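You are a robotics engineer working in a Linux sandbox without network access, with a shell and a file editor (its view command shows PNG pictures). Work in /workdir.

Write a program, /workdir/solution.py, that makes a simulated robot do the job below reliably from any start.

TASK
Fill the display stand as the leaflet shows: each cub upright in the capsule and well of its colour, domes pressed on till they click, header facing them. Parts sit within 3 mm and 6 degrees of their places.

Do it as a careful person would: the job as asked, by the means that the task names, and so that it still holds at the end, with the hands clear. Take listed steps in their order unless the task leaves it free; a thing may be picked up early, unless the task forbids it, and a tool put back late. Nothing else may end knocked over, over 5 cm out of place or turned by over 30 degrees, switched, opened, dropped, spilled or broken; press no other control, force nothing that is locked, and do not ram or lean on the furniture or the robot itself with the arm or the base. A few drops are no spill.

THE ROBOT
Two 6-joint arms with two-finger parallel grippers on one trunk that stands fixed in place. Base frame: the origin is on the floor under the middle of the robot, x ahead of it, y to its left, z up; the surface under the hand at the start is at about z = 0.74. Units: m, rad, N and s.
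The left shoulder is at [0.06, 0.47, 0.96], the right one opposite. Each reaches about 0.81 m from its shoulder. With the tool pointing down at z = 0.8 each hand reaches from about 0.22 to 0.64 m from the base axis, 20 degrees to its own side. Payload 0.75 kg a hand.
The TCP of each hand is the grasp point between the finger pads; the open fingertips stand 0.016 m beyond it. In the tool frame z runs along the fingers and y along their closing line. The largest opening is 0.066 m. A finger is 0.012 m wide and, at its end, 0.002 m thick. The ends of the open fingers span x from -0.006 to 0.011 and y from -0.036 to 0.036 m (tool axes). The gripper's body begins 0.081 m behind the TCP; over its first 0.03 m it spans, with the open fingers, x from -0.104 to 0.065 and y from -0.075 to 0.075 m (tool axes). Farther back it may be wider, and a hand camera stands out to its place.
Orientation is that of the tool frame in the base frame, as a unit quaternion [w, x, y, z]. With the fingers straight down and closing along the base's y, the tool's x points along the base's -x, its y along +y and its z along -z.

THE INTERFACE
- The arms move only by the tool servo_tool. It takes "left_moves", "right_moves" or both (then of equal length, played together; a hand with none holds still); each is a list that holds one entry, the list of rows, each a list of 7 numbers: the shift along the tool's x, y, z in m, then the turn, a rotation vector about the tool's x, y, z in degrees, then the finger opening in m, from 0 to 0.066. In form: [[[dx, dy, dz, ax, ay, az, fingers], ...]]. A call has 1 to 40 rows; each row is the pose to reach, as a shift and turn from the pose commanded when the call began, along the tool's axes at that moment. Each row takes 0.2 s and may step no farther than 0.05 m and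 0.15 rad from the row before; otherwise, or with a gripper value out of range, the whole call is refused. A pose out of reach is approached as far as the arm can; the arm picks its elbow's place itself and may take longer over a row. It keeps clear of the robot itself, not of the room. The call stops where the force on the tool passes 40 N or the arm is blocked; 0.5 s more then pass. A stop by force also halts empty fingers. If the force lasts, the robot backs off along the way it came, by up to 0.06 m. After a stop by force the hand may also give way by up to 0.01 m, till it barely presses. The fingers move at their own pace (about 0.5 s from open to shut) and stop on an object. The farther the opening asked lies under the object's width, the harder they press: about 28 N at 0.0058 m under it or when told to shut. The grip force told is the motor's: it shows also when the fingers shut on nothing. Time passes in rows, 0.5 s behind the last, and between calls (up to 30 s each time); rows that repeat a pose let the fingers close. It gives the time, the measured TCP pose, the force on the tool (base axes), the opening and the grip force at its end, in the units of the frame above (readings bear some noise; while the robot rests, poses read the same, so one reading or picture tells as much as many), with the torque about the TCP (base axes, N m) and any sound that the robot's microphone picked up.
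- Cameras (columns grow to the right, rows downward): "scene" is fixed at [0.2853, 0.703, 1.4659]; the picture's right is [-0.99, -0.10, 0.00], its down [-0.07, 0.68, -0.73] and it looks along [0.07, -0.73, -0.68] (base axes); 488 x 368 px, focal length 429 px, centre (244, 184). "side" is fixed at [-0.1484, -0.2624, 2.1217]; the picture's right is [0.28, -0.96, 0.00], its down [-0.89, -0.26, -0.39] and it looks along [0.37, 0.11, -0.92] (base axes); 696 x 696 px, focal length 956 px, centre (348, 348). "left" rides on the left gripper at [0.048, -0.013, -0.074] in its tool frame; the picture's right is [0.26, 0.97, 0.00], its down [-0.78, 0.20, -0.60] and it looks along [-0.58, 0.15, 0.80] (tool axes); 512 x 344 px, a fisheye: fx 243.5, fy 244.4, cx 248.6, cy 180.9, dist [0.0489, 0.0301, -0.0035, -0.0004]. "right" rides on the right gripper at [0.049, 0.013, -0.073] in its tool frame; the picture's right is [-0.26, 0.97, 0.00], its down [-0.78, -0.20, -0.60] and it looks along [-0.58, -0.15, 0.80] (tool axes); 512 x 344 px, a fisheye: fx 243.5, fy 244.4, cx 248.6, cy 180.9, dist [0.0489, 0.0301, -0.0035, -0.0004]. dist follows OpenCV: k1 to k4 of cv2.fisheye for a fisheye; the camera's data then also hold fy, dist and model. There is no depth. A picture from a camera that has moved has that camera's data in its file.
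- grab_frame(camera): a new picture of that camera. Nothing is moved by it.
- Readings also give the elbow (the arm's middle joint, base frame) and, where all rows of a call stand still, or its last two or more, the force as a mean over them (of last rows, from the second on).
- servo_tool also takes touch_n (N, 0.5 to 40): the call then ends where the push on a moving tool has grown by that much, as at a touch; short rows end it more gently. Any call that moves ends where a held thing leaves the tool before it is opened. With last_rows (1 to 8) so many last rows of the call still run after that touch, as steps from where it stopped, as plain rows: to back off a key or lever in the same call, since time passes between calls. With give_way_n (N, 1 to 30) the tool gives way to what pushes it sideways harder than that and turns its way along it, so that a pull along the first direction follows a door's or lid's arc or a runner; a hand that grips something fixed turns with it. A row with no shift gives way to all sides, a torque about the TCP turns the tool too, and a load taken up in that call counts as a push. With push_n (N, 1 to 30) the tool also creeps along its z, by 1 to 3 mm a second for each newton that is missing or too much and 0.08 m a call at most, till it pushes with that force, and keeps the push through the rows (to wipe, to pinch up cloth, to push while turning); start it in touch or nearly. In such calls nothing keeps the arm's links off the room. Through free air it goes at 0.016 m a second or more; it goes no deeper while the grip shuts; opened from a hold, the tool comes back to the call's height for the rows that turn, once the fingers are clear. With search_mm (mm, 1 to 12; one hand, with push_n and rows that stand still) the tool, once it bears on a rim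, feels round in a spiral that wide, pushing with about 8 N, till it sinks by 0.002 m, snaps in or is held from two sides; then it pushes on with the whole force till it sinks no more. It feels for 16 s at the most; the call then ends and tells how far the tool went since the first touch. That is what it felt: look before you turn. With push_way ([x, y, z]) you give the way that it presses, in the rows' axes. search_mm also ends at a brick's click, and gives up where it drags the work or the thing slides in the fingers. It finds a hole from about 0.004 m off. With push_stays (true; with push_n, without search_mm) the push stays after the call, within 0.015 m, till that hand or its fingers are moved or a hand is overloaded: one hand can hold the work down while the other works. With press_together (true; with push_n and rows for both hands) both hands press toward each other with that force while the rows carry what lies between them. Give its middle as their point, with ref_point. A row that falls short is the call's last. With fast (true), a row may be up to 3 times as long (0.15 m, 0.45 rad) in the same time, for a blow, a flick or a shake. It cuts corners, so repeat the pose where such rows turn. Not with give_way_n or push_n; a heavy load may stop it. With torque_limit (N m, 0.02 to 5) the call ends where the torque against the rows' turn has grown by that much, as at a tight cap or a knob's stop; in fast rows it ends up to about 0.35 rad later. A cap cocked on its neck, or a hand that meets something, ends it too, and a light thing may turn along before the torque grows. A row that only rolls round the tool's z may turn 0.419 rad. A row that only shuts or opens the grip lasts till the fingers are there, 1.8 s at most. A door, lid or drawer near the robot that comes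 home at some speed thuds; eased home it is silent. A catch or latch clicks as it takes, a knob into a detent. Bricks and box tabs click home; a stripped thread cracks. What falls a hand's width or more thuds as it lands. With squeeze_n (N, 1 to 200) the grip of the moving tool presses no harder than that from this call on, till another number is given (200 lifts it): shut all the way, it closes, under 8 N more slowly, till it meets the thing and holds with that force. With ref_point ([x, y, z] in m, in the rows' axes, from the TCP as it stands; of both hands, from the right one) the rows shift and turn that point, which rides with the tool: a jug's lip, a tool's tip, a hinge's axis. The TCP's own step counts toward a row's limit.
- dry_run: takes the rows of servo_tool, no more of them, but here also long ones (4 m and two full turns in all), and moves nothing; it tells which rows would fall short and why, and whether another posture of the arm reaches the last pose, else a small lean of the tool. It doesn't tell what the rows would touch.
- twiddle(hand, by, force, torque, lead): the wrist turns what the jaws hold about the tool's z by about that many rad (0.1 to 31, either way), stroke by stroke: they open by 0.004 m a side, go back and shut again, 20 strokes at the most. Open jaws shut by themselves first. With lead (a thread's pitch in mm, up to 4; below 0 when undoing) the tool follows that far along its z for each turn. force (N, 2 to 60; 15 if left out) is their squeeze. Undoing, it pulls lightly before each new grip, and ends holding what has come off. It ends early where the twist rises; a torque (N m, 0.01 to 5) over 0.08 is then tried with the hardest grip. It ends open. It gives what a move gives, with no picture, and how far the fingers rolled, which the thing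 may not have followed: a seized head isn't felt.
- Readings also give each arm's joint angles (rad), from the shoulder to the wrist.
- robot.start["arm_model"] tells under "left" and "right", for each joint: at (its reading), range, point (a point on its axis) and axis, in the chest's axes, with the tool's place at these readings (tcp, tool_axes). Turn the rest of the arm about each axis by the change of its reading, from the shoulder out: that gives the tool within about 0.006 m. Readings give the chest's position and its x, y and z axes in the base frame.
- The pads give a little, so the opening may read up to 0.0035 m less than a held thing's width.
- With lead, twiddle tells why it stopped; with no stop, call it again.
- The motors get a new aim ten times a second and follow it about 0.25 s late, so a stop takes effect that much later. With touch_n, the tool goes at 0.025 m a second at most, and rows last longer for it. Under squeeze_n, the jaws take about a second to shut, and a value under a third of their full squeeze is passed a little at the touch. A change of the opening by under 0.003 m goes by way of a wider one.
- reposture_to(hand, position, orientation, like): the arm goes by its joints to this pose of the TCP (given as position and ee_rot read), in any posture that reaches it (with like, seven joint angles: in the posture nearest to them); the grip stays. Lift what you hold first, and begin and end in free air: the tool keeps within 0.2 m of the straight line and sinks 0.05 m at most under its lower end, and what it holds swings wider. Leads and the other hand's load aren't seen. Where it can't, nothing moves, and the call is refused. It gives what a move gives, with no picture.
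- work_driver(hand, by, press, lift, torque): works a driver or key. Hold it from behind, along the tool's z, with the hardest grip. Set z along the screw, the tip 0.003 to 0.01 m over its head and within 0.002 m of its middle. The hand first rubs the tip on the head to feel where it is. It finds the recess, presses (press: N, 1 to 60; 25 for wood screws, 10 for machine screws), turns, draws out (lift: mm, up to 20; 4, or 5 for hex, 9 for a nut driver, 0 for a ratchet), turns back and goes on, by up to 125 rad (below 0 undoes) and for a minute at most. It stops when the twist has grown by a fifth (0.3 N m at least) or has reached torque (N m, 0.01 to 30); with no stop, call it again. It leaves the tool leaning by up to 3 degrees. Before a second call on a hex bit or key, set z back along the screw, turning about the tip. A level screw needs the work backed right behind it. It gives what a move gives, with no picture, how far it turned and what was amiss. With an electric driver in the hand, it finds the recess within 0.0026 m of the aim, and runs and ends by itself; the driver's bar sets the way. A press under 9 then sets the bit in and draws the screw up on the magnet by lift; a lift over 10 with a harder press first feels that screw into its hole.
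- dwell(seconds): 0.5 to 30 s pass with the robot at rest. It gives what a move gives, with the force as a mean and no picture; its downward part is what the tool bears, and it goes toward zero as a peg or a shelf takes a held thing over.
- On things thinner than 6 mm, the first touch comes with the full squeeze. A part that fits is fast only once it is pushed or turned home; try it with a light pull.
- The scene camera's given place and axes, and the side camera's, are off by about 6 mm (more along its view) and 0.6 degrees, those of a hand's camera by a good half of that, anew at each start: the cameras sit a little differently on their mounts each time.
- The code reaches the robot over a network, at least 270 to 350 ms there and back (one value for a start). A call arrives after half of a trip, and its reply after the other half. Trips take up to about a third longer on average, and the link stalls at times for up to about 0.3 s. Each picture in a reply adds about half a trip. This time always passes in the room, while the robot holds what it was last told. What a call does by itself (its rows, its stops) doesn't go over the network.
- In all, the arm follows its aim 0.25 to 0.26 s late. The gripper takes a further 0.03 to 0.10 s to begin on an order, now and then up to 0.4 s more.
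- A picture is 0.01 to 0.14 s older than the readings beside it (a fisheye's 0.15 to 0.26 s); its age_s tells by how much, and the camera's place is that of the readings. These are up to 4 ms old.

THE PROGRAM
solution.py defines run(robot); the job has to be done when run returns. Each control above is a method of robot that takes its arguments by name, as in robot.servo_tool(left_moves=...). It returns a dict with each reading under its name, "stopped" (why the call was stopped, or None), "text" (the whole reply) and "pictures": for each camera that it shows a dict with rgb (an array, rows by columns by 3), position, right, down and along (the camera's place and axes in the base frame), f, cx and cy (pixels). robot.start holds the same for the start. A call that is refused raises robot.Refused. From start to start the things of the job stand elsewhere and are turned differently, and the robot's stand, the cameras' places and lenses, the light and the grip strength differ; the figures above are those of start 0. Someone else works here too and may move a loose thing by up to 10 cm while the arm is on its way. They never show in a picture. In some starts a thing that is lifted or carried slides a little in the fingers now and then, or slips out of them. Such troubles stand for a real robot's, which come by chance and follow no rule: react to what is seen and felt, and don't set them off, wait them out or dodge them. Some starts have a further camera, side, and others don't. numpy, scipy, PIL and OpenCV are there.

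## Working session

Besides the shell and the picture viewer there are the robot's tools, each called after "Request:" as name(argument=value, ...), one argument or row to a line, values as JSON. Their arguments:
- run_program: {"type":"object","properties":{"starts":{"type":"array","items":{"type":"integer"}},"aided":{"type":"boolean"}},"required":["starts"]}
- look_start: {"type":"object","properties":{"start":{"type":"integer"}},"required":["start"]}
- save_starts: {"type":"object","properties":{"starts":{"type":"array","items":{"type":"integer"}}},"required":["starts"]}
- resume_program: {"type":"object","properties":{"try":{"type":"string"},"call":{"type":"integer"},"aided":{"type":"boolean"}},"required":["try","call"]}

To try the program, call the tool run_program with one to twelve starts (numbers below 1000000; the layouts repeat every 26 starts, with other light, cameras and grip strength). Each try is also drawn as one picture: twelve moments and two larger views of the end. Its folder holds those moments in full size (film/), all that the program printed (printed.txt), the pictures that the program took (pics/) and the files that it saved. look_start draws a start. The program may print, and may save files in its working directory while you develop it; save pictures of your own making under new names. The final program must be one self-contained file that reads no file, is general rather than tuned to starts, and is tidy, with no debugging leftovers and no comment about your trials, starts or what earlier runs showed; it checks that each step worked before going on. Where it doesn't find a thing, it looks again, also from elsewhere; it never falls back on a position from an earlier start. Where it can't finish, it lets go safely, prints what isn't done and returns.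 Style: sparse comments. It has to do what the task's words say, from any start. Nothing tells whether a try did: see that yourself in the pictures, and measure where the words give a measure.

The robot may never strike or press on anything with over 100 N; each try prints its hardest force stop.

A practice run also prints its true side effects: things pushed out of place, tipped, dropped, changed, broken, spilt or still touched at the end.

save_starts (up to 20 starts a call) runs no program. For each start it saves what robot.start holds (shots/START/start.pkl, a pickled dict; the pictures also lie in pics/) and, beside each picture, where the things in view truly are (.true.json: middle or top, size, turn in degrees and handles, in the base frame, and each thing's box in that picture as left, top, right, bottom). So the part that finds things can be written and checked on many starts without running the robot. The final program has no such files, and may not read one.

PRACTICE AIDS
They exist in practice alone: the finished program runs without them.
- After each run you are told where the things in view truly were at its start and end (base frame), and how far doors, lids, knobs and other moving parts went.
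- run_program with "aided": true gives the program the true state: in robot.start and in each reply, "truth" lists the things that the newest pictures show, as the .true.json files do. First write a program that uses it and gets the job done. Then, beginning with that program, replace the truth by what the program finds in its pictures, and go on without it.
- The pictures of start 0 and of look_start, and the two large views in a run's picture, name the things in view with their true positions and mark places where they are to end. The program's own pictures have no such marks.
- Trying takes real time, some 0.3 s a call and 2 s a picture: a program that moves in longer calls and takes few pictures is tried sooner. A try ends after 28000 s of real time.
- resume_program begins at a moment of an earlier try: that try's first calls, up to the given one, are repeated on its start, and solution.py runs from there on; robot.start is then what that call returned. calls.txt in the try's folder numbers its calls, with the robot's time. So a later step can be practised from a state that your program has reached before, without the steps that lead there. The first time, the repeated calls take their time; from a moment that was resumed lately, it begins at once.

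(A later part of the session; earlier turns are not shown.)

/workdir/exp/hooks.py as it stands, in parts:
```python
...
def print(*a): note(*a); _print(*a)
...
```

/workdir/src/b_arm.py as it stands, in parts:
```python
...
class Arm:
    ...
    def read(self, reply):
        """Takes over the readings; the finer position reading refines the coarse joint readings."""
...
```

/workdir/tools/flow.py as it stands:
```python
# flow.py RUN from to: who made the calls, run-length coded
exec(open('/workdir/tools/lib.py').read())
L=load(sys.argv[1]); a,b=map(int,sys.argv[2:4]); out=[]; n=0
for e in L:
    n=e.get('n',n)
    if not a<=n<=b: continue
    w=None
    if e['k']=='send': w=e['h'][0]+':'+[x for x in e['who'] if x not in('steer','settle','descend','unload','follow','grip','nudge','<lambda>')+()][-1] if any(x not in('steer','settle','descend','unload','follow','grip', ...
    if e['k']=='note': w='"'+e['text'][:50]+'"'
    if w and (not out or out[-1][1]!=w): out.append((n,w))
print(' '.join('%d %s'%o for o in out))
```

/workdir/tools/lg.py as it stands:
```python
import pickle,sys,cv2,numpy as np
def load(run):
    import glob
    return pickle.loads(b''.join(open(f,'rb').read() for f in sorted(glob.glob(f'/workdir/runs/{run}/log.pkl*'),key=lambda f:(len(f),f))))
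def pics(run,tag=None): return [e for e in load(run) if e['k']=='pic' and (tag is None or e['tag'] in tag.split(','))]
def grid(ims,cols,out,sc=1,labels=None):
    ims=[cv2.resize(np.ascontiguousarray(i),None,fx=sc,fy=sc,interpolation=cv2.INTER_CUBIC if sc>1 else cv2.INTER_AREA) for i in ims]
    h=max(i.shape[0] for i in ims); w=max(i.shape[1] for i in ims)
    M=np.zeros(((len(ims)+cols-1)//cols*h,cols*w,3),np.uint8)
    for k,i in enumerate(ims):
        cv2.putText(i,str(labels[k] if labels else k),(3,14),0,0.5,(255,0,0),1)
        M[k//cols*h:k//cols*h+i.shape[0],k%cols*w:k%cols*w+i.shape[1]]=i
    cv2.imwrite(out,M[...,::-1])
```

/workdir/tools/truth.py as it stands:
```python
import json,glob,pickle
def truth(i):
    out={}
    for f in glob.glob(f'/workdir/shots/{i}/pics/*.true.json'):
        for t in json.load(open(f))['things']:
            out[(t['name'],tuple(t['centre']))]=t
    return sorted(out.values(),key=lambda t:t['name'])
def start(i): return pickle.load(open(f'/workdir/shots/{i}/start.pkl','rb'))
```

Request:
run_program(
  starts=[5,9,11,13,14,15,16,17],
  aided=true,
)

```text
start 5: the program ran to its end; ended at 924 s after 429 calls; force stops 0; side effects: display cub blue is still touched; picture: runs/034_start5/film.png
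truly, at the start (base frame, m): display stand middle [0.489, 0.004, 0.759], turned 50.0 degrees; well insert middle [0.333, 0.003, 0.747], turned -94.0 degrees; header card middle [0.561, 0.296, 0.801], turned -61.0 degrees; pink capsule cup middle [0.525, -0.163, 0.751], turned -1.0 degrees; pink cub middle [0.264, -0.012, 0.758], turned 92.0 degrees; blue capsule cup middle [0.621, -0.426, 0.751], turned -168.0 degrees; blue cub middle [0.439, 0.299, 0.762], turned -173.0 degrees; yellow capsule cup middle [0.365, -0.367, 0.755], turned -47.0 degrees; yellow cub middle [0.379, 0.258, 0.762], turned -105.0 degrees; capsule dome middle [0.277, -0.204, 0.755], turned -105.0 degrees; capsule dome middle [0.377, -0.162, 0.755], turned 142.0 degrees; capsule dome middle [0.363, -0.267, 0.759], turned -106.0 degrees; cub tray middle [0.408, 0.251, 0.748], turned -86.0 degrees; card holder middle [0.559, 0.296, 0.752], turned -61.0 degrees; capsule tray middle [0.44, -0.3, 0.748], turned -90.0 degrees; leaflet middle [0.773, -0.058, 0.873], turned -101.0 degrees
truly, at the end (base frame, m): display stand middle [0.422, -0.052, 0.759], turned 56.0 degrees; well insert middle [0.432, -0.059, 0.755], turned 56.0 degrees; header card middle [0.561, 0.296, 0.801], turned -61.0 degrees; pink capsule cup middle [0.394, -0.115, 0.765], turned -49.0 degrees; pink cub middle [0.396, -0.115, 0.776], turned 58.0 degrees; blue capsule cup middle [0.398, -0.012, 0.759], turned -48.0 degrees; blue cub middle [0.37, -0.061, 1.006], turned -82.0 degrees; yellow capsule cup middle [0.47, -0.002, 0.765], turned -66.0 degrees; yellow cub middle [0.379, 0.258, 0.762], turned -105.0 degrees; capsule dome middle [0.277, -0.204, 0.755], turned -105.0 degrees; capsule dome middle [0.368, -0.177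, 0.755], turned 136.0 degrees; capsule dome middle [0.363, -0.267, 0.759], turned -106.0 degrees; road wheel middle [0.405, 0.649, 0.751], turned -90.0 degrees; capsule tray middle [0.44, -0.3, 0.748], turned -90.0 degrees; collar middle [0.404, 0.708, 0.75], turned -90.0 degrees; drive gear middle [0.472, 0.645, 0.757], turned 30.0 degrees
the yellow cup does not sit right
the blue cub does not sit right
the blue cub would not go into its seat
the right arm was stopped on its way
the right arm was stopped on its way
the right arm was stopped on its way
the right arm was stopped on its way
the right arm was stopped on its way
the right arm was stopped on its way
the blue cub could not be put in place
the right arm was stopped on its way
not done: blue cub, yellow cub, pink dome, blue dome, yellow dome, card
calls 429 cpu 55 t 923.9 MB 342

start 9: the program ran to its end; ended at 1267 s after 575 calls; force stops 0; side effects: none; picture: runs/034_start9/film.png
truly, at the start (base frame, m): display stand middle [0.515, -0.025, 0.759], turned -88.0 degrees; well insert middle [0.356, 0.018, 0.747], turned -91.0 degrees; header card middle [0.643, 0.186, 0.801], turned -120.0 degrees; pink capsule cup middle [0.354, -0.178, 0.751], turned -18.0 degrees; pink cub middle [0.63, 0.001, 0.758], turned -162.0 degrees; blue capsule cup middle [0.49, -0.3, 0.755], turned 12.0 degrees; blue cub middle [0.416, 0.363, 0.758], turned -161.0 degrees; yellow capsule cup middle [0.352, -0.485, 0.751], turned -12.0 degrees; yellow cub middle [0.482, 0.356, 0.758], turned 149.0 degrees; capsule dome middle [0.299, -0.294, 0.755], turned 62.0 degrees; capsule dome middle [0.492, -0.486, 0.755], turned 149.0 degrees; capsule dome middle [0.693, -0.35, 0.755], turned 77.0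 degrees; capsule tray middle [0.49, -0.35, 0.748], turned -90.0 degrees; cub tray middle [0.47, 0.2, 0.748], turned -90.0 degrees; card holder middle [0.642, 0.187, 0.752], turned -120.0 degrees
truly, at the end (base frame, m): display stand middle [0.519, -0.015, 0.759], turned -86.0 degrees; well insert middle [0.507, -0.016, 0.755], turned -86.0 degrees; header card middle [0.554, -0.013, 0.803], turned -86.0 degrees; pink capsule cup middle [0.503, 0.052, 0.765], turned 64.0 degrees; pink cub middle [0.502, 0.053, 0.776], turned -89.0 degrees; blue capsule cup middle [0.507, -0.016, 0.765], turned -8.0 degrees; blue cub middle [0.506, -0.015, 0.776], turned -85.0 degrees; yellow capsule cup middle [0.512, -0.083, 0.765], turned -137.0 degrees; yellow cub middle [0.511, -0.083, 0.776], turned -86.0 degrees; capsule dome middle [0.503, 0.052, 0.787], turned -44.0 degrees; capsule dome middle [0.507, -0.016, 0.787], turned 137.0 degrees; capsule dome middle [0.512, -0.083, 0.787], turned 149.0 degrees; road wheel middle [0.455, 0.599, 0.751], turned -90.0 degrees; collar middle [0.454, 0.658, 0.75], turned -90.0 degrees; capsule tray middle [0.49, -0.35, 0.748], turned -90.0 degrees; drive gear middle [0.522, 0.595, 0.757], turned 30.0 degrees
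the card would not go into its seat
the card would not go into its seat
done
calls 575 cpu 77 t 1266.9 MB 400

start 11: the program ran to its end; ended at 946 s after 419 calls; force stops 0; side effects: none; picture: runs/034_start11/film.png
truly, at the start (base frame, m): display stand middle [0.45, 0.009, 0.759], turned 46.0 degrees; well insert middle [0.263, -0.013, 0.747], turned -89.0 degrees; header card middle [0.522, 0.243, 0.801], turned -90.0 degrees; pink capsule cup middle [0.231, -0.175, 0.751], turned 0.0 degrees; pink cub middle [0.252, 0.282, 0.758], turned -159.0 degrees; blue capsule cup middle [0.493, -0.36, 0.755], turned -137.0 degrees; blue cub middle [0.235, 0.145, 0.758], turned 1.0 degrees; yellow capsule cup middle [0.316, -0.267, 0.755], turned -51.0 degrees; yellow cub middle [0.28, 0.184, 0.758], turned -65.0 degrees; capsule dome middle [0.366, -0.153, 0.755], turned -58.0 degrees; capsule dome middle [0.227, -0.29, 0.755], turned -20.0 degrees; capsule dome middle [0.487, -0.144, 0.755], turned -96.0 degrees; capsule tray middle [0.403, -0.329, 0.748], turned -86.0 degrees; leaflet middle [0.676, -0.083, 0.873], turned -89.0 degrees; cub tray middle [0.37, 0.25, 0.748], turned -90.0 degrees; card holder middle [0.52, 0.243, 0.752], turned -90.0 degrees
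truly, at the end (base frame, m): display stand middle [0.449, 0.014, 0.759], turned 46.0 degrees; well insert middle [0.458, 0.006, 0.755], turned 46.0 degrees; header card middle [0.424, 0.039, 0.803], turned 46.0 degrees; pink capsule cup middle [0.41, -0.042, 0.765], turned -55.0 degrees; pink cub middle [0.411, -0.043, 0.776], turned 48.0 degrees; blue capsule cup middle [0.458, 0.006, 0.765], turned 118.0 degrees; blue cub middle [0.458, 0.006, 0.776], turned 46.0 degrees; yellow capsule cup middle [0.505, 0.055, 0.765], turned -95.0 degrees; yellow cub middle [0.505, 0.054, 0.776], turned 46.0 degrees; capsule dome middle [0.505, 0.055, 0.787], turned -123.0 degrees; capsule dome middle [0.41, -0.042, 0.787], turned -178.0 degrees; capsule dome middle [0.458, 0.006, 0.787], turned -137.0 degrees; capsule tray middle [0.403, -0.329, 0.748], turned -86.0 degrees; cub tray middle [0.37, 0.25, 0.748], turned -90.0 degrees
the insert is not in the right hand
done
calls 419 cpu 59 t 946.2 MB 351

start 13: the program ran to its end; ended at 904 s after 411 calls; force stops 0; side effects: none; picture: runs/034_start13/film.png
truly, at the start (base frame, m): display stand middle [0.487, -0.016, 0.759], turned 176.0 degrees; well insert middle [0.308, -0.029, 0.747], turned 82.0 degrees; header card middle [0.588, 0.235, 0.801], turned -77.0 degrees; pink capsule cup middle [0.574, -0.229, 0.751], turned 35.0 degrees; pink cub middle [0.29, 0.318, 0.758], turned -136.0 degrees; blue capsule cup middle [0.48, -0.196, 0.751], turned -166.0 degrees; blue cub middle [0.309, 0.24, 0.758], turned -37.0 degrees; yellow capsule cup middle [0.362, -0.372, 0.755], turned -76.0 degrees; yellow cub middle [0.497, 0.127, 0.758], turned 179.0 degrees; capsule dome middle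 [0.26, -0.373, 0.755], turned 106.0 degrees; capsule dome middle [0.336, -0.482, 0.755], turned 176.0 degrees; capsule dome middle [0.516, -0.354, 0.759], turned 22.0 degrees; cub tray middle [0.42, 0.2, 0.748], turned -90.0 degrees; card holder middle [0.586, 0.235, 0.752], turned -77.0 degrees; capsule tray middle [0.44, -0.35, 0.748], turned -90.0 degrees
truly, at the end (base frame, m): display stand middle [0.487, -0.015, 0.759], turned 176.0 degrees; well insert middle [0.488, -0.003, 0.755], turned 176.0 degrees; header card middle [0.484, -0.051, 0.803], turned 176.0 degrees; pink capsule cup middle [0.556, -0.008, 0.765], turned 36.0 degrees; pink cub middle [0.556, -0.007, 0.776], turned 172.0 degrees; blue capsule cup middle [0.488, -0.003, 0.765], turned 132.0 degrees; blue cub middle [0.489, -0.003, 0.776], turned 174.0 degrees; yellow capsule cup middle [0.421, 0.002, 0.765], turned 119.0 degrees; yellow cub middle [0.42, 0.003, 0.776], turned 174.0 degrees; capsule dome middle [0.556, -0.008, 0.787], turned -45.0 degrees; capsule dome middle [0.488, -0.003, 0.787], turned 113.0 degrees; capsule dome middle [0.421, 0.002, 0.787], turned 76.0 degrees; road wheel middle [0.405, 0.599, 0.751], turned -90.0 degrees; collar middle [0.404, 0.658, 0.75], turned -90.0 degrees; drive gear middle [0.472, 0.595, 0.757], turned 30.0 degrees; capsule tray middle [0.44, -0.35, 0.748], turned -90.0 degrees
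done
calls 411 cpu 57 t 903.8 MB 352

start 14: the program ran to its end; ended at 979 s after 444 calls; force stops 0; side effects: none; picture: runs/034_start14/film.png
truly, at the start (base frame, m): display stand middle [0.498, -0.037, 0.759], turned 92.0 degrees; well insert middle [0.261, 0.026, 0.747], turned -97.0 degrees; header card middle [0.533, 0.302, 0.801], turned -91.0 degrees; pink capsule cup middle [0.494, -0.326, 0.755], turned -51.0 degrees; pink cub middle [0.407, 0.03, 0.758], turned -141.0 degrees; blue capsule cup middle [0.618, -0.327, 0.751], turned -116.0 degrees; blue cub middle [0.673, 0.229, 0.758], turned -168.0 degrees; yellow capsule cup middle [0.378, -0.259, 0.755], turned -180.0 degrees; yellow cub middle [0.499, 0.142, 0.758], turned -139.0 degrees; capsule dome middle [0.396, -0.44, 0.755], turned 122.0 degrees; capsule dome middle [0.305, -0.346, 0.759], turned -1.0 degrees; capsule dome middle [0.29, -0.133, 0.755], turned 74.0 degrees; capsule tray middle [0.39, -0.3, 0.748], turned -90.0 degrees; cub tray middle [0.37, 0.25, 0.748], turned -90.0 degrees; leaflet middle [0.669, -0.064, 0.873], turned -89.0 degrees; card holder middle [0.531, 0.302, 0.752], turned -91.0 degrees
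truly, at the end (base frame, m): display stand middle [0.501, -0.036, 0.759], turned 92.0 degrees; well insert middle [0.513, -0.035, 0.755], turned 92.0 degrees; header card middle [0.465, -0.036, 0.803], turned 92.0 degrees; pink capsule cup middle [0.515, -0.103, 0.765], turned 145.0 degrees; pink cub middle [0.515, -0.102, 0.776], turned 91.0 degrees; blue capsule cup middle [0.513, -0.035, 0.765], turned -117.0 degrees; blue cub middle [0.514, -0.035, 0.776], turned 90.0 degrees; yellow capsule cup middle [0.511, 0.033, 0.765], turned 127.0 degrees; yellow cub middle [0.512, 0.033, 0.776], turned 93.0 degrees; capsule dome middle [0.513, -0.035, 0.787], turned 92.0 degrees; capsule dome middle [0.511, 0.033, 0.787], turned -153.0 degrees; capsule dome middle [0.515, -0.103, 0.787], turned -146.0 degrees; road wheel middle [0.355, 0.649, 0.751], turned -90.0 degrees; drive gear middle [0.422, 0.645, 0.757], turned 30.0 degrees; capsule tray middle [0.39, -0.3, 0.748], turned -90.0 degrees; gear tray middle [0.39, 0.705, 0.748], turned -90.0 degrees
done
calls 444 cpu 60 t 979.0 MB 357

start 15: the program ran to its end; ended at 870 s after 420 calls; force stops 0; side effects: none; picture: runs/034_start15/film.png
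truly, at the start (base frame, m): display stand middle [0.406, 0.041, 0.759], turned -89.0 degrees; well insert middle [0.259, 0.063, 0.747], turned 118.0 degrees; header card middle [0.575, 0.321, 0.801], turned -103.0 degrees; pink capsule cup middle [0.311, -0.197, 0.755], turned 129.0 degrees; pink cub middle [0.441, 0.457, 0.758], turned -90.0 degrees; blue capsule cup middle [0.455, -0.273, 0.755], turned 92.0 degrees; blue cub middle [0.573, 0.036, 0.758], turned -129.0 degrees; yellow capsule cup middle [0.211, -0.224, 0.751], turned 96.0 degrees; yellow cub middle [0.474, 0.187, 0.758], turned 15.0 degrees; capsule dome middle [0.521, -0.096, 0.755], turned 26.0 degrees; capsule dome middle [0.384, -0.306, 0.759], turned 13.0 degrees; capsule dome middle [0.337, -0.381, 0.755], turned 75.0 degrees; cub tray middle [0.37, 0.3, 0.748], turned -90.0 degrees; capsule tray middle [0.39, -0.25, 0.748], turned -90.0 degrees; card holder middle [0.573, 0.321, 0.752], turned -103.0 degrees; leaflet middle [0.721, 0.019, 0.873], turned -88.0 degrees
truly, at the end (base frame, m): display stand middle [0.408, 0.04, 0.759], turned -90.0 degrees; well insert middle [0.397, 0.041, 0.755], turned -90.0 degrees; header card middle [0.444, 0.041, 0.803], turned -90.0 degrees; pink capsule cup middle [0.397, 0.109, 0.765], turned 72.0 degrees; pink cub middle [0.396, 0.109, 0.776], turned -90.0 degrees; blue capsule cup middle [0.397, 0.041, 0.765], turned 42.0 degrees; blue cub middle [0.396, 0.04, 0.776], turned -89.0 degrees; yellow capsule cup middle [0.397, -0.027, 0.765], turned 30.0 degrees; yellow cub middle [0.396, -0.028, 0.776], turned -91.0 degrees; capsule dome middle [0.397, 0.041, 0.787], turned 52.0 degrees; capsule dome middle [0.397, 0.109, 0.787], turned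 173.0 degrees; capsule dome middle [0.397, -0.027, 0.787], turned -95.0 degrees; road wheel middle [0.355, 0.699, 0.751], turned -90.0 degrees; cub tray middle [0.37, 0.3, 0.748], turned -90.0 degrees; drive gear middle [0.422, 0.695, 0.757], turned 30.0 degrees; capsule tray middle [0.39, -0.25, 0.748], turned -90.0 degrees
the blue cub is not in the left hand
done
calls 420 cpu 59 t 869.6 MB 352

start 16: the program ran to its end; ended at 993 s after 419 calls; force stops 0; side effects: none; picture: runs/034_start16/film.png
truly, at the start (base frame, m): display stand middle [0.415, -0.003, 0.759], turned -170.0 degrees; well insert middle [0.24, -0.025, 0.747], turned 95.0 degrees; header card middle [0.504, 0.206, 0.801], turned -74.0 degrees; pink capsule cup middle [0.441, -0.163, 0.751], turned 33.0 degrees; pink cub middle [0.343, 0.196, 0.762], turned -157.0 degrees; blue capsule cup middle [0.318, -0.485, 0.751], turned -128.0 degrees; blue cub middle [0.594, 0.171, 0.758], turned 172.0 degrees; yellow capsule cup middle [0.322, -0.189, 0.751], turned 99.0 degrees; yellow cub middle [0.41, 0.091, 0.758], turned 77.0 degrees; capsule dome middle [0.221, -0.307, 0.755], turned 113.0 degrees; capsule dome middle [0.304, -0.401, 0.759], turned -70.0 degrees; capsule dome middle [0.414, -0.482, 0.755], turned -166.0 degrees; capsule tray middle [0.39, -0.35, 0.748], turned -90.0 degrees; cub tray middle [0.361, 0.195, 0.748], turned -88.0 degrees; card holder middle [0.502, 0.205, 0.752], turned -74.0 degrees; leaflet middle [0.701, -0.163, 0.873], turned -92.0 degrees
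truly, at the end (base frame, m): display stand middle [0.414, -0.002, 0.759], turned -170.0 degrees; well insert middle [0.412, 0.01, 0.755], turned -170.0 degrees; header card middle [0.421, -0.036, 0.803], turned -170.0 degrees; pink capsule cup middle [0.479, 0.022, 0.765], turned -41.0 degrees; pink cub middle [0.479, 0.022, 0.776], turned -170.0 degrees; blue capsule cup middle [0.412, 0.01, 0.765], turned 167.0 degrees; blue cub middle [0.413, 0.01, 0.776], turned -170.0 degrees; yellow capsule cup middle [0.345, -0.003, 0.765], turned -107.0 degrees; yellow cub middle [0.346, -0.002, 0.776], turned -171.0 degrees; capsule dome middle [0.412, 0.01, 0.787], turned -35.0 degrees; capsule dome middle [0.345, -0.003, 0.787], turned 100.0 degrees; capsule dome middle [0.479, 0.022, 0.787], turned 145.0 degrees; road wheel middle [0.355, 0.599, 0.751], turned -90.0 degrees; drive gear middle [0.422, 0.595, 0.757], turned 30.0 degrees; capsule tray middle [0.39, -0.35, 0.748], turned -90.0 degrees; gear tray middle [0.39, 0.655, 0.748], turned -90.0 degrees
done
calls 419 cpu 57 t 993.1 MB 353

start 17: the program ran to its end; ended at 704 s after 279 calls; force stops 3, the hardest at 40 N; side effects: none; picture: runs/034_start17/film.png
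truly, at the start (base frame, m): display stand middle [0.499, -0.078, 0.759], turned 102.0 degrees; well insert middle [0.358, -0.113, 0.747], turned 107.0 degrees; header card middle [0.663, 0.146, 0.801], turned -92.0 degrees; pink capsule cup middle [0.331, -0.413, 0.751], turned -24.0 degrees; pink cub middle [0.734, 0.187, 0.758], turned -180.0 degrees; blue capsule cup middle [0.532, -0.24, 0.751], turned -172.0 degrees; blue cub middle [0.476, 0.282, 0.758], turned -2.0 degrees; yellow capsule cup middle [0.525, -0.428, 0.755], turned 87.0 degrees; yellow cub middle [0.575, 0.069, 0.758], turned -13.0 degrees; capsule dome middle [0.619, -0.249, 0.755], turned -118.0 degrees; capsule dome middle [0.393, -0.536, 0.755], turned 156.0 degrees; capsule dome middle [0.456, -0.438, 0.759], turned -5.0 degrees; cub tray middle [0.47, 0.15, 0.748], turned -90.0 degrees; capsule tray middle [0.49, -0.4, 0.748], turned -90.0 degrees; card holder middle [0.661, 0.146, 0.752], turned -92.0 degrees; leaflet middle [0.782, -0.225, 0.873], turned -94.0 degrees
truly, at the end (base frame, m): display stand middle [0.503, -0.108, 0.759], turned 112.0 degrees; well insert middle [0.514, -0.103, 0.755], turned 112.0 degrees; header card middle [0.405, -0.126, 0.761], turned -92.0 degrees; pink capsule cup middle [0.539, -0.166, 0.765], turned -176.0 degrees; pink cub middle [0.734, 0.187, 0.758], turned -180.0 degrees; blue capsule cup middle [0.514, -0.103, 0.765], turned -162.0 degrees; blue cub middle [0.476, 0.282, 0.758], turned -2.0 degrees; yellow capsule cup middle [0.489, -0.04, 0.765], turned -62.0 degrees; yellow cub middle [0.575, 0.069, 0.758], turned -13.0 degrees; capsule dome middle [0.619, -0.249, 0.755], turned -118.0 degrees; capsule dome middle [0.393, -0.536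, 0.755], turned 156.0 degrees; capsule dome middle [0.456, -0.438, 0.759], turned -5.0 degrees; road wheel middle [0.455, 0.549, 0.751], turned -90.0 degrees; collar middle [0.454, 0.608, 0.75], turned -90.0 degrees; capsule tray middle [0.49, -0.4, 0.748], turned -90.0 degrees; gear tray middle [0.49, 0.605, 0.748], turned -90.0 degrees
the left arm was stopped on its way
the card could not be made out
the card could not be made out
the card could not be made out
the card could not be made out
the right arm was stopped on its way
the card could not be made out
the card could not be made out
the pink cub could not be put in place
not done: pink cub, blue cub, yellow cub, pink dome, blue dome, yellow dome, card
calls 279 cpu 58 t 703.6 MB 422
```

```bash
cd /workdir; export OMP_NUM_THREADS=1; ls runs/034_start5; cat > tools/moves.py <<'E'
# moves.py RUN name [name...]: when things truly moved (by more than 3 mm or 3 degrees) between pictures
exec(open('/workdir/tools/lib.py').read())
L=load(sys.argv[1])
for name in sys.argv[2:]:
    last=None; out=[]
    for e in L:
        if e['k']!='pic': continue
        for t in e['truth'] or []:
            if t['name']==name:
                x=np.r_[np.array(t['centre'])*1000,t['yaw'],t['tilt']]
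                if last is None or np.abs(x-last).max()>3: out.append('%d-%d:%.0f %.0f %.0f y%.0f t%.0f'%(pn if last is not None else 0,e['n'],*x)); last=x
                pn=e['n']
    print(name,'; '.join(out))
E
python3 tools/moves.py 034_start5 "display stand" "blue capsule cup"; python3 tools/flow.py 034_start5 150 429 | sed 's/ [lr]:rise//g; s/ [0-9]* [lr]:take//g' | cut -c1-2500
```

```text
calls.txt
film
film.png
log.pkl
log.pkl.1
log.pkl.2
pics
printed.txt
solution.py
display stand 0-4:489 4 759 y50 t0; 348-351:429 -46 759 y54 t0
blue capsule cup 0-4:621 -426 751 y-168 t0; 121-126:622 -427 799 y-168 t1; 126-128:497 -5 810 y-98 t2; 129-131:501 -5 791 y-99 t3; 131-135:499 -2 780 y-98 t2; 135-138:499 -2 766 y-98 t2; 251-258:497 -6 765 y-99 t0; 292-294:495 -8 770 y-98 t15; 294-296:497 -6 765 y-101 t0; 312-315:499 -2 772 y-122 t50; 315-318:495 4 770 y-113 t23; 328-331:499 4 774 y-136 t62; 331-338:467 43 759 y-53 t0; 348-351:406 -5 759 y-50 t0
150 153 r:travel 156 r:glide 162 r:sink 165 r:release 166 168 "placed yellow cup [2.2 1.1 0.7 0. ]" 168 "the yellow cup does not sit right" 169 r:travel 170 l:travel 172 l:pick 178 181 l:travel 184 l:glide 188 l:sink 191 l:release 192 194 "placed yellow cup [ 0.5  0.   0.6 -0. ]" 195 l:travel 196 r:travel 200 r:pick 205 208 r:travel 211 r:glide 215 r:sink 218 r:release 222 224 "placed pink cub [1.  0.3 0.8 1.2]" 225 r:travel 226 l:travel 231 l:pick 237 240 l:travel 243 l:glide 249 l:sink 252 l:release 256 258 "placed blue cub [0.]" 258 "the blue cub does not sit right" 260 l:travel 261 r:travel 266 r:pick 272 277 r:travel 280 r:glide 297 r:sink 300 r:put_in 301 r:glide 313 r:sink 316 r:put_in 317 r:glide 329 r:sink 332 r:put_in 333 r:glide 349 r:sink 352 r:put_in 352 "the blue cub would not go into its seat" 353 355 r:travel 363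 "the right arm was stopped on its way" 364 366 r:travel 374 "the right arm was stopped on its way" 375 377 r:travel 385 "the right arm was stopped on its way" 386 388 r:travel 396 "the right arm was stopped on its way" 397 399 r:travel 407 "the right arm was stopped on its way" 408 410 r:travel 418 "the right arm was stopped on its way" 418 "the blue cub could not be put in place" 419 421 r:travel 429 "the right arm was stopped on its way" 429 "not done: blue cub, yellow cub, pink dome, blue do"
```

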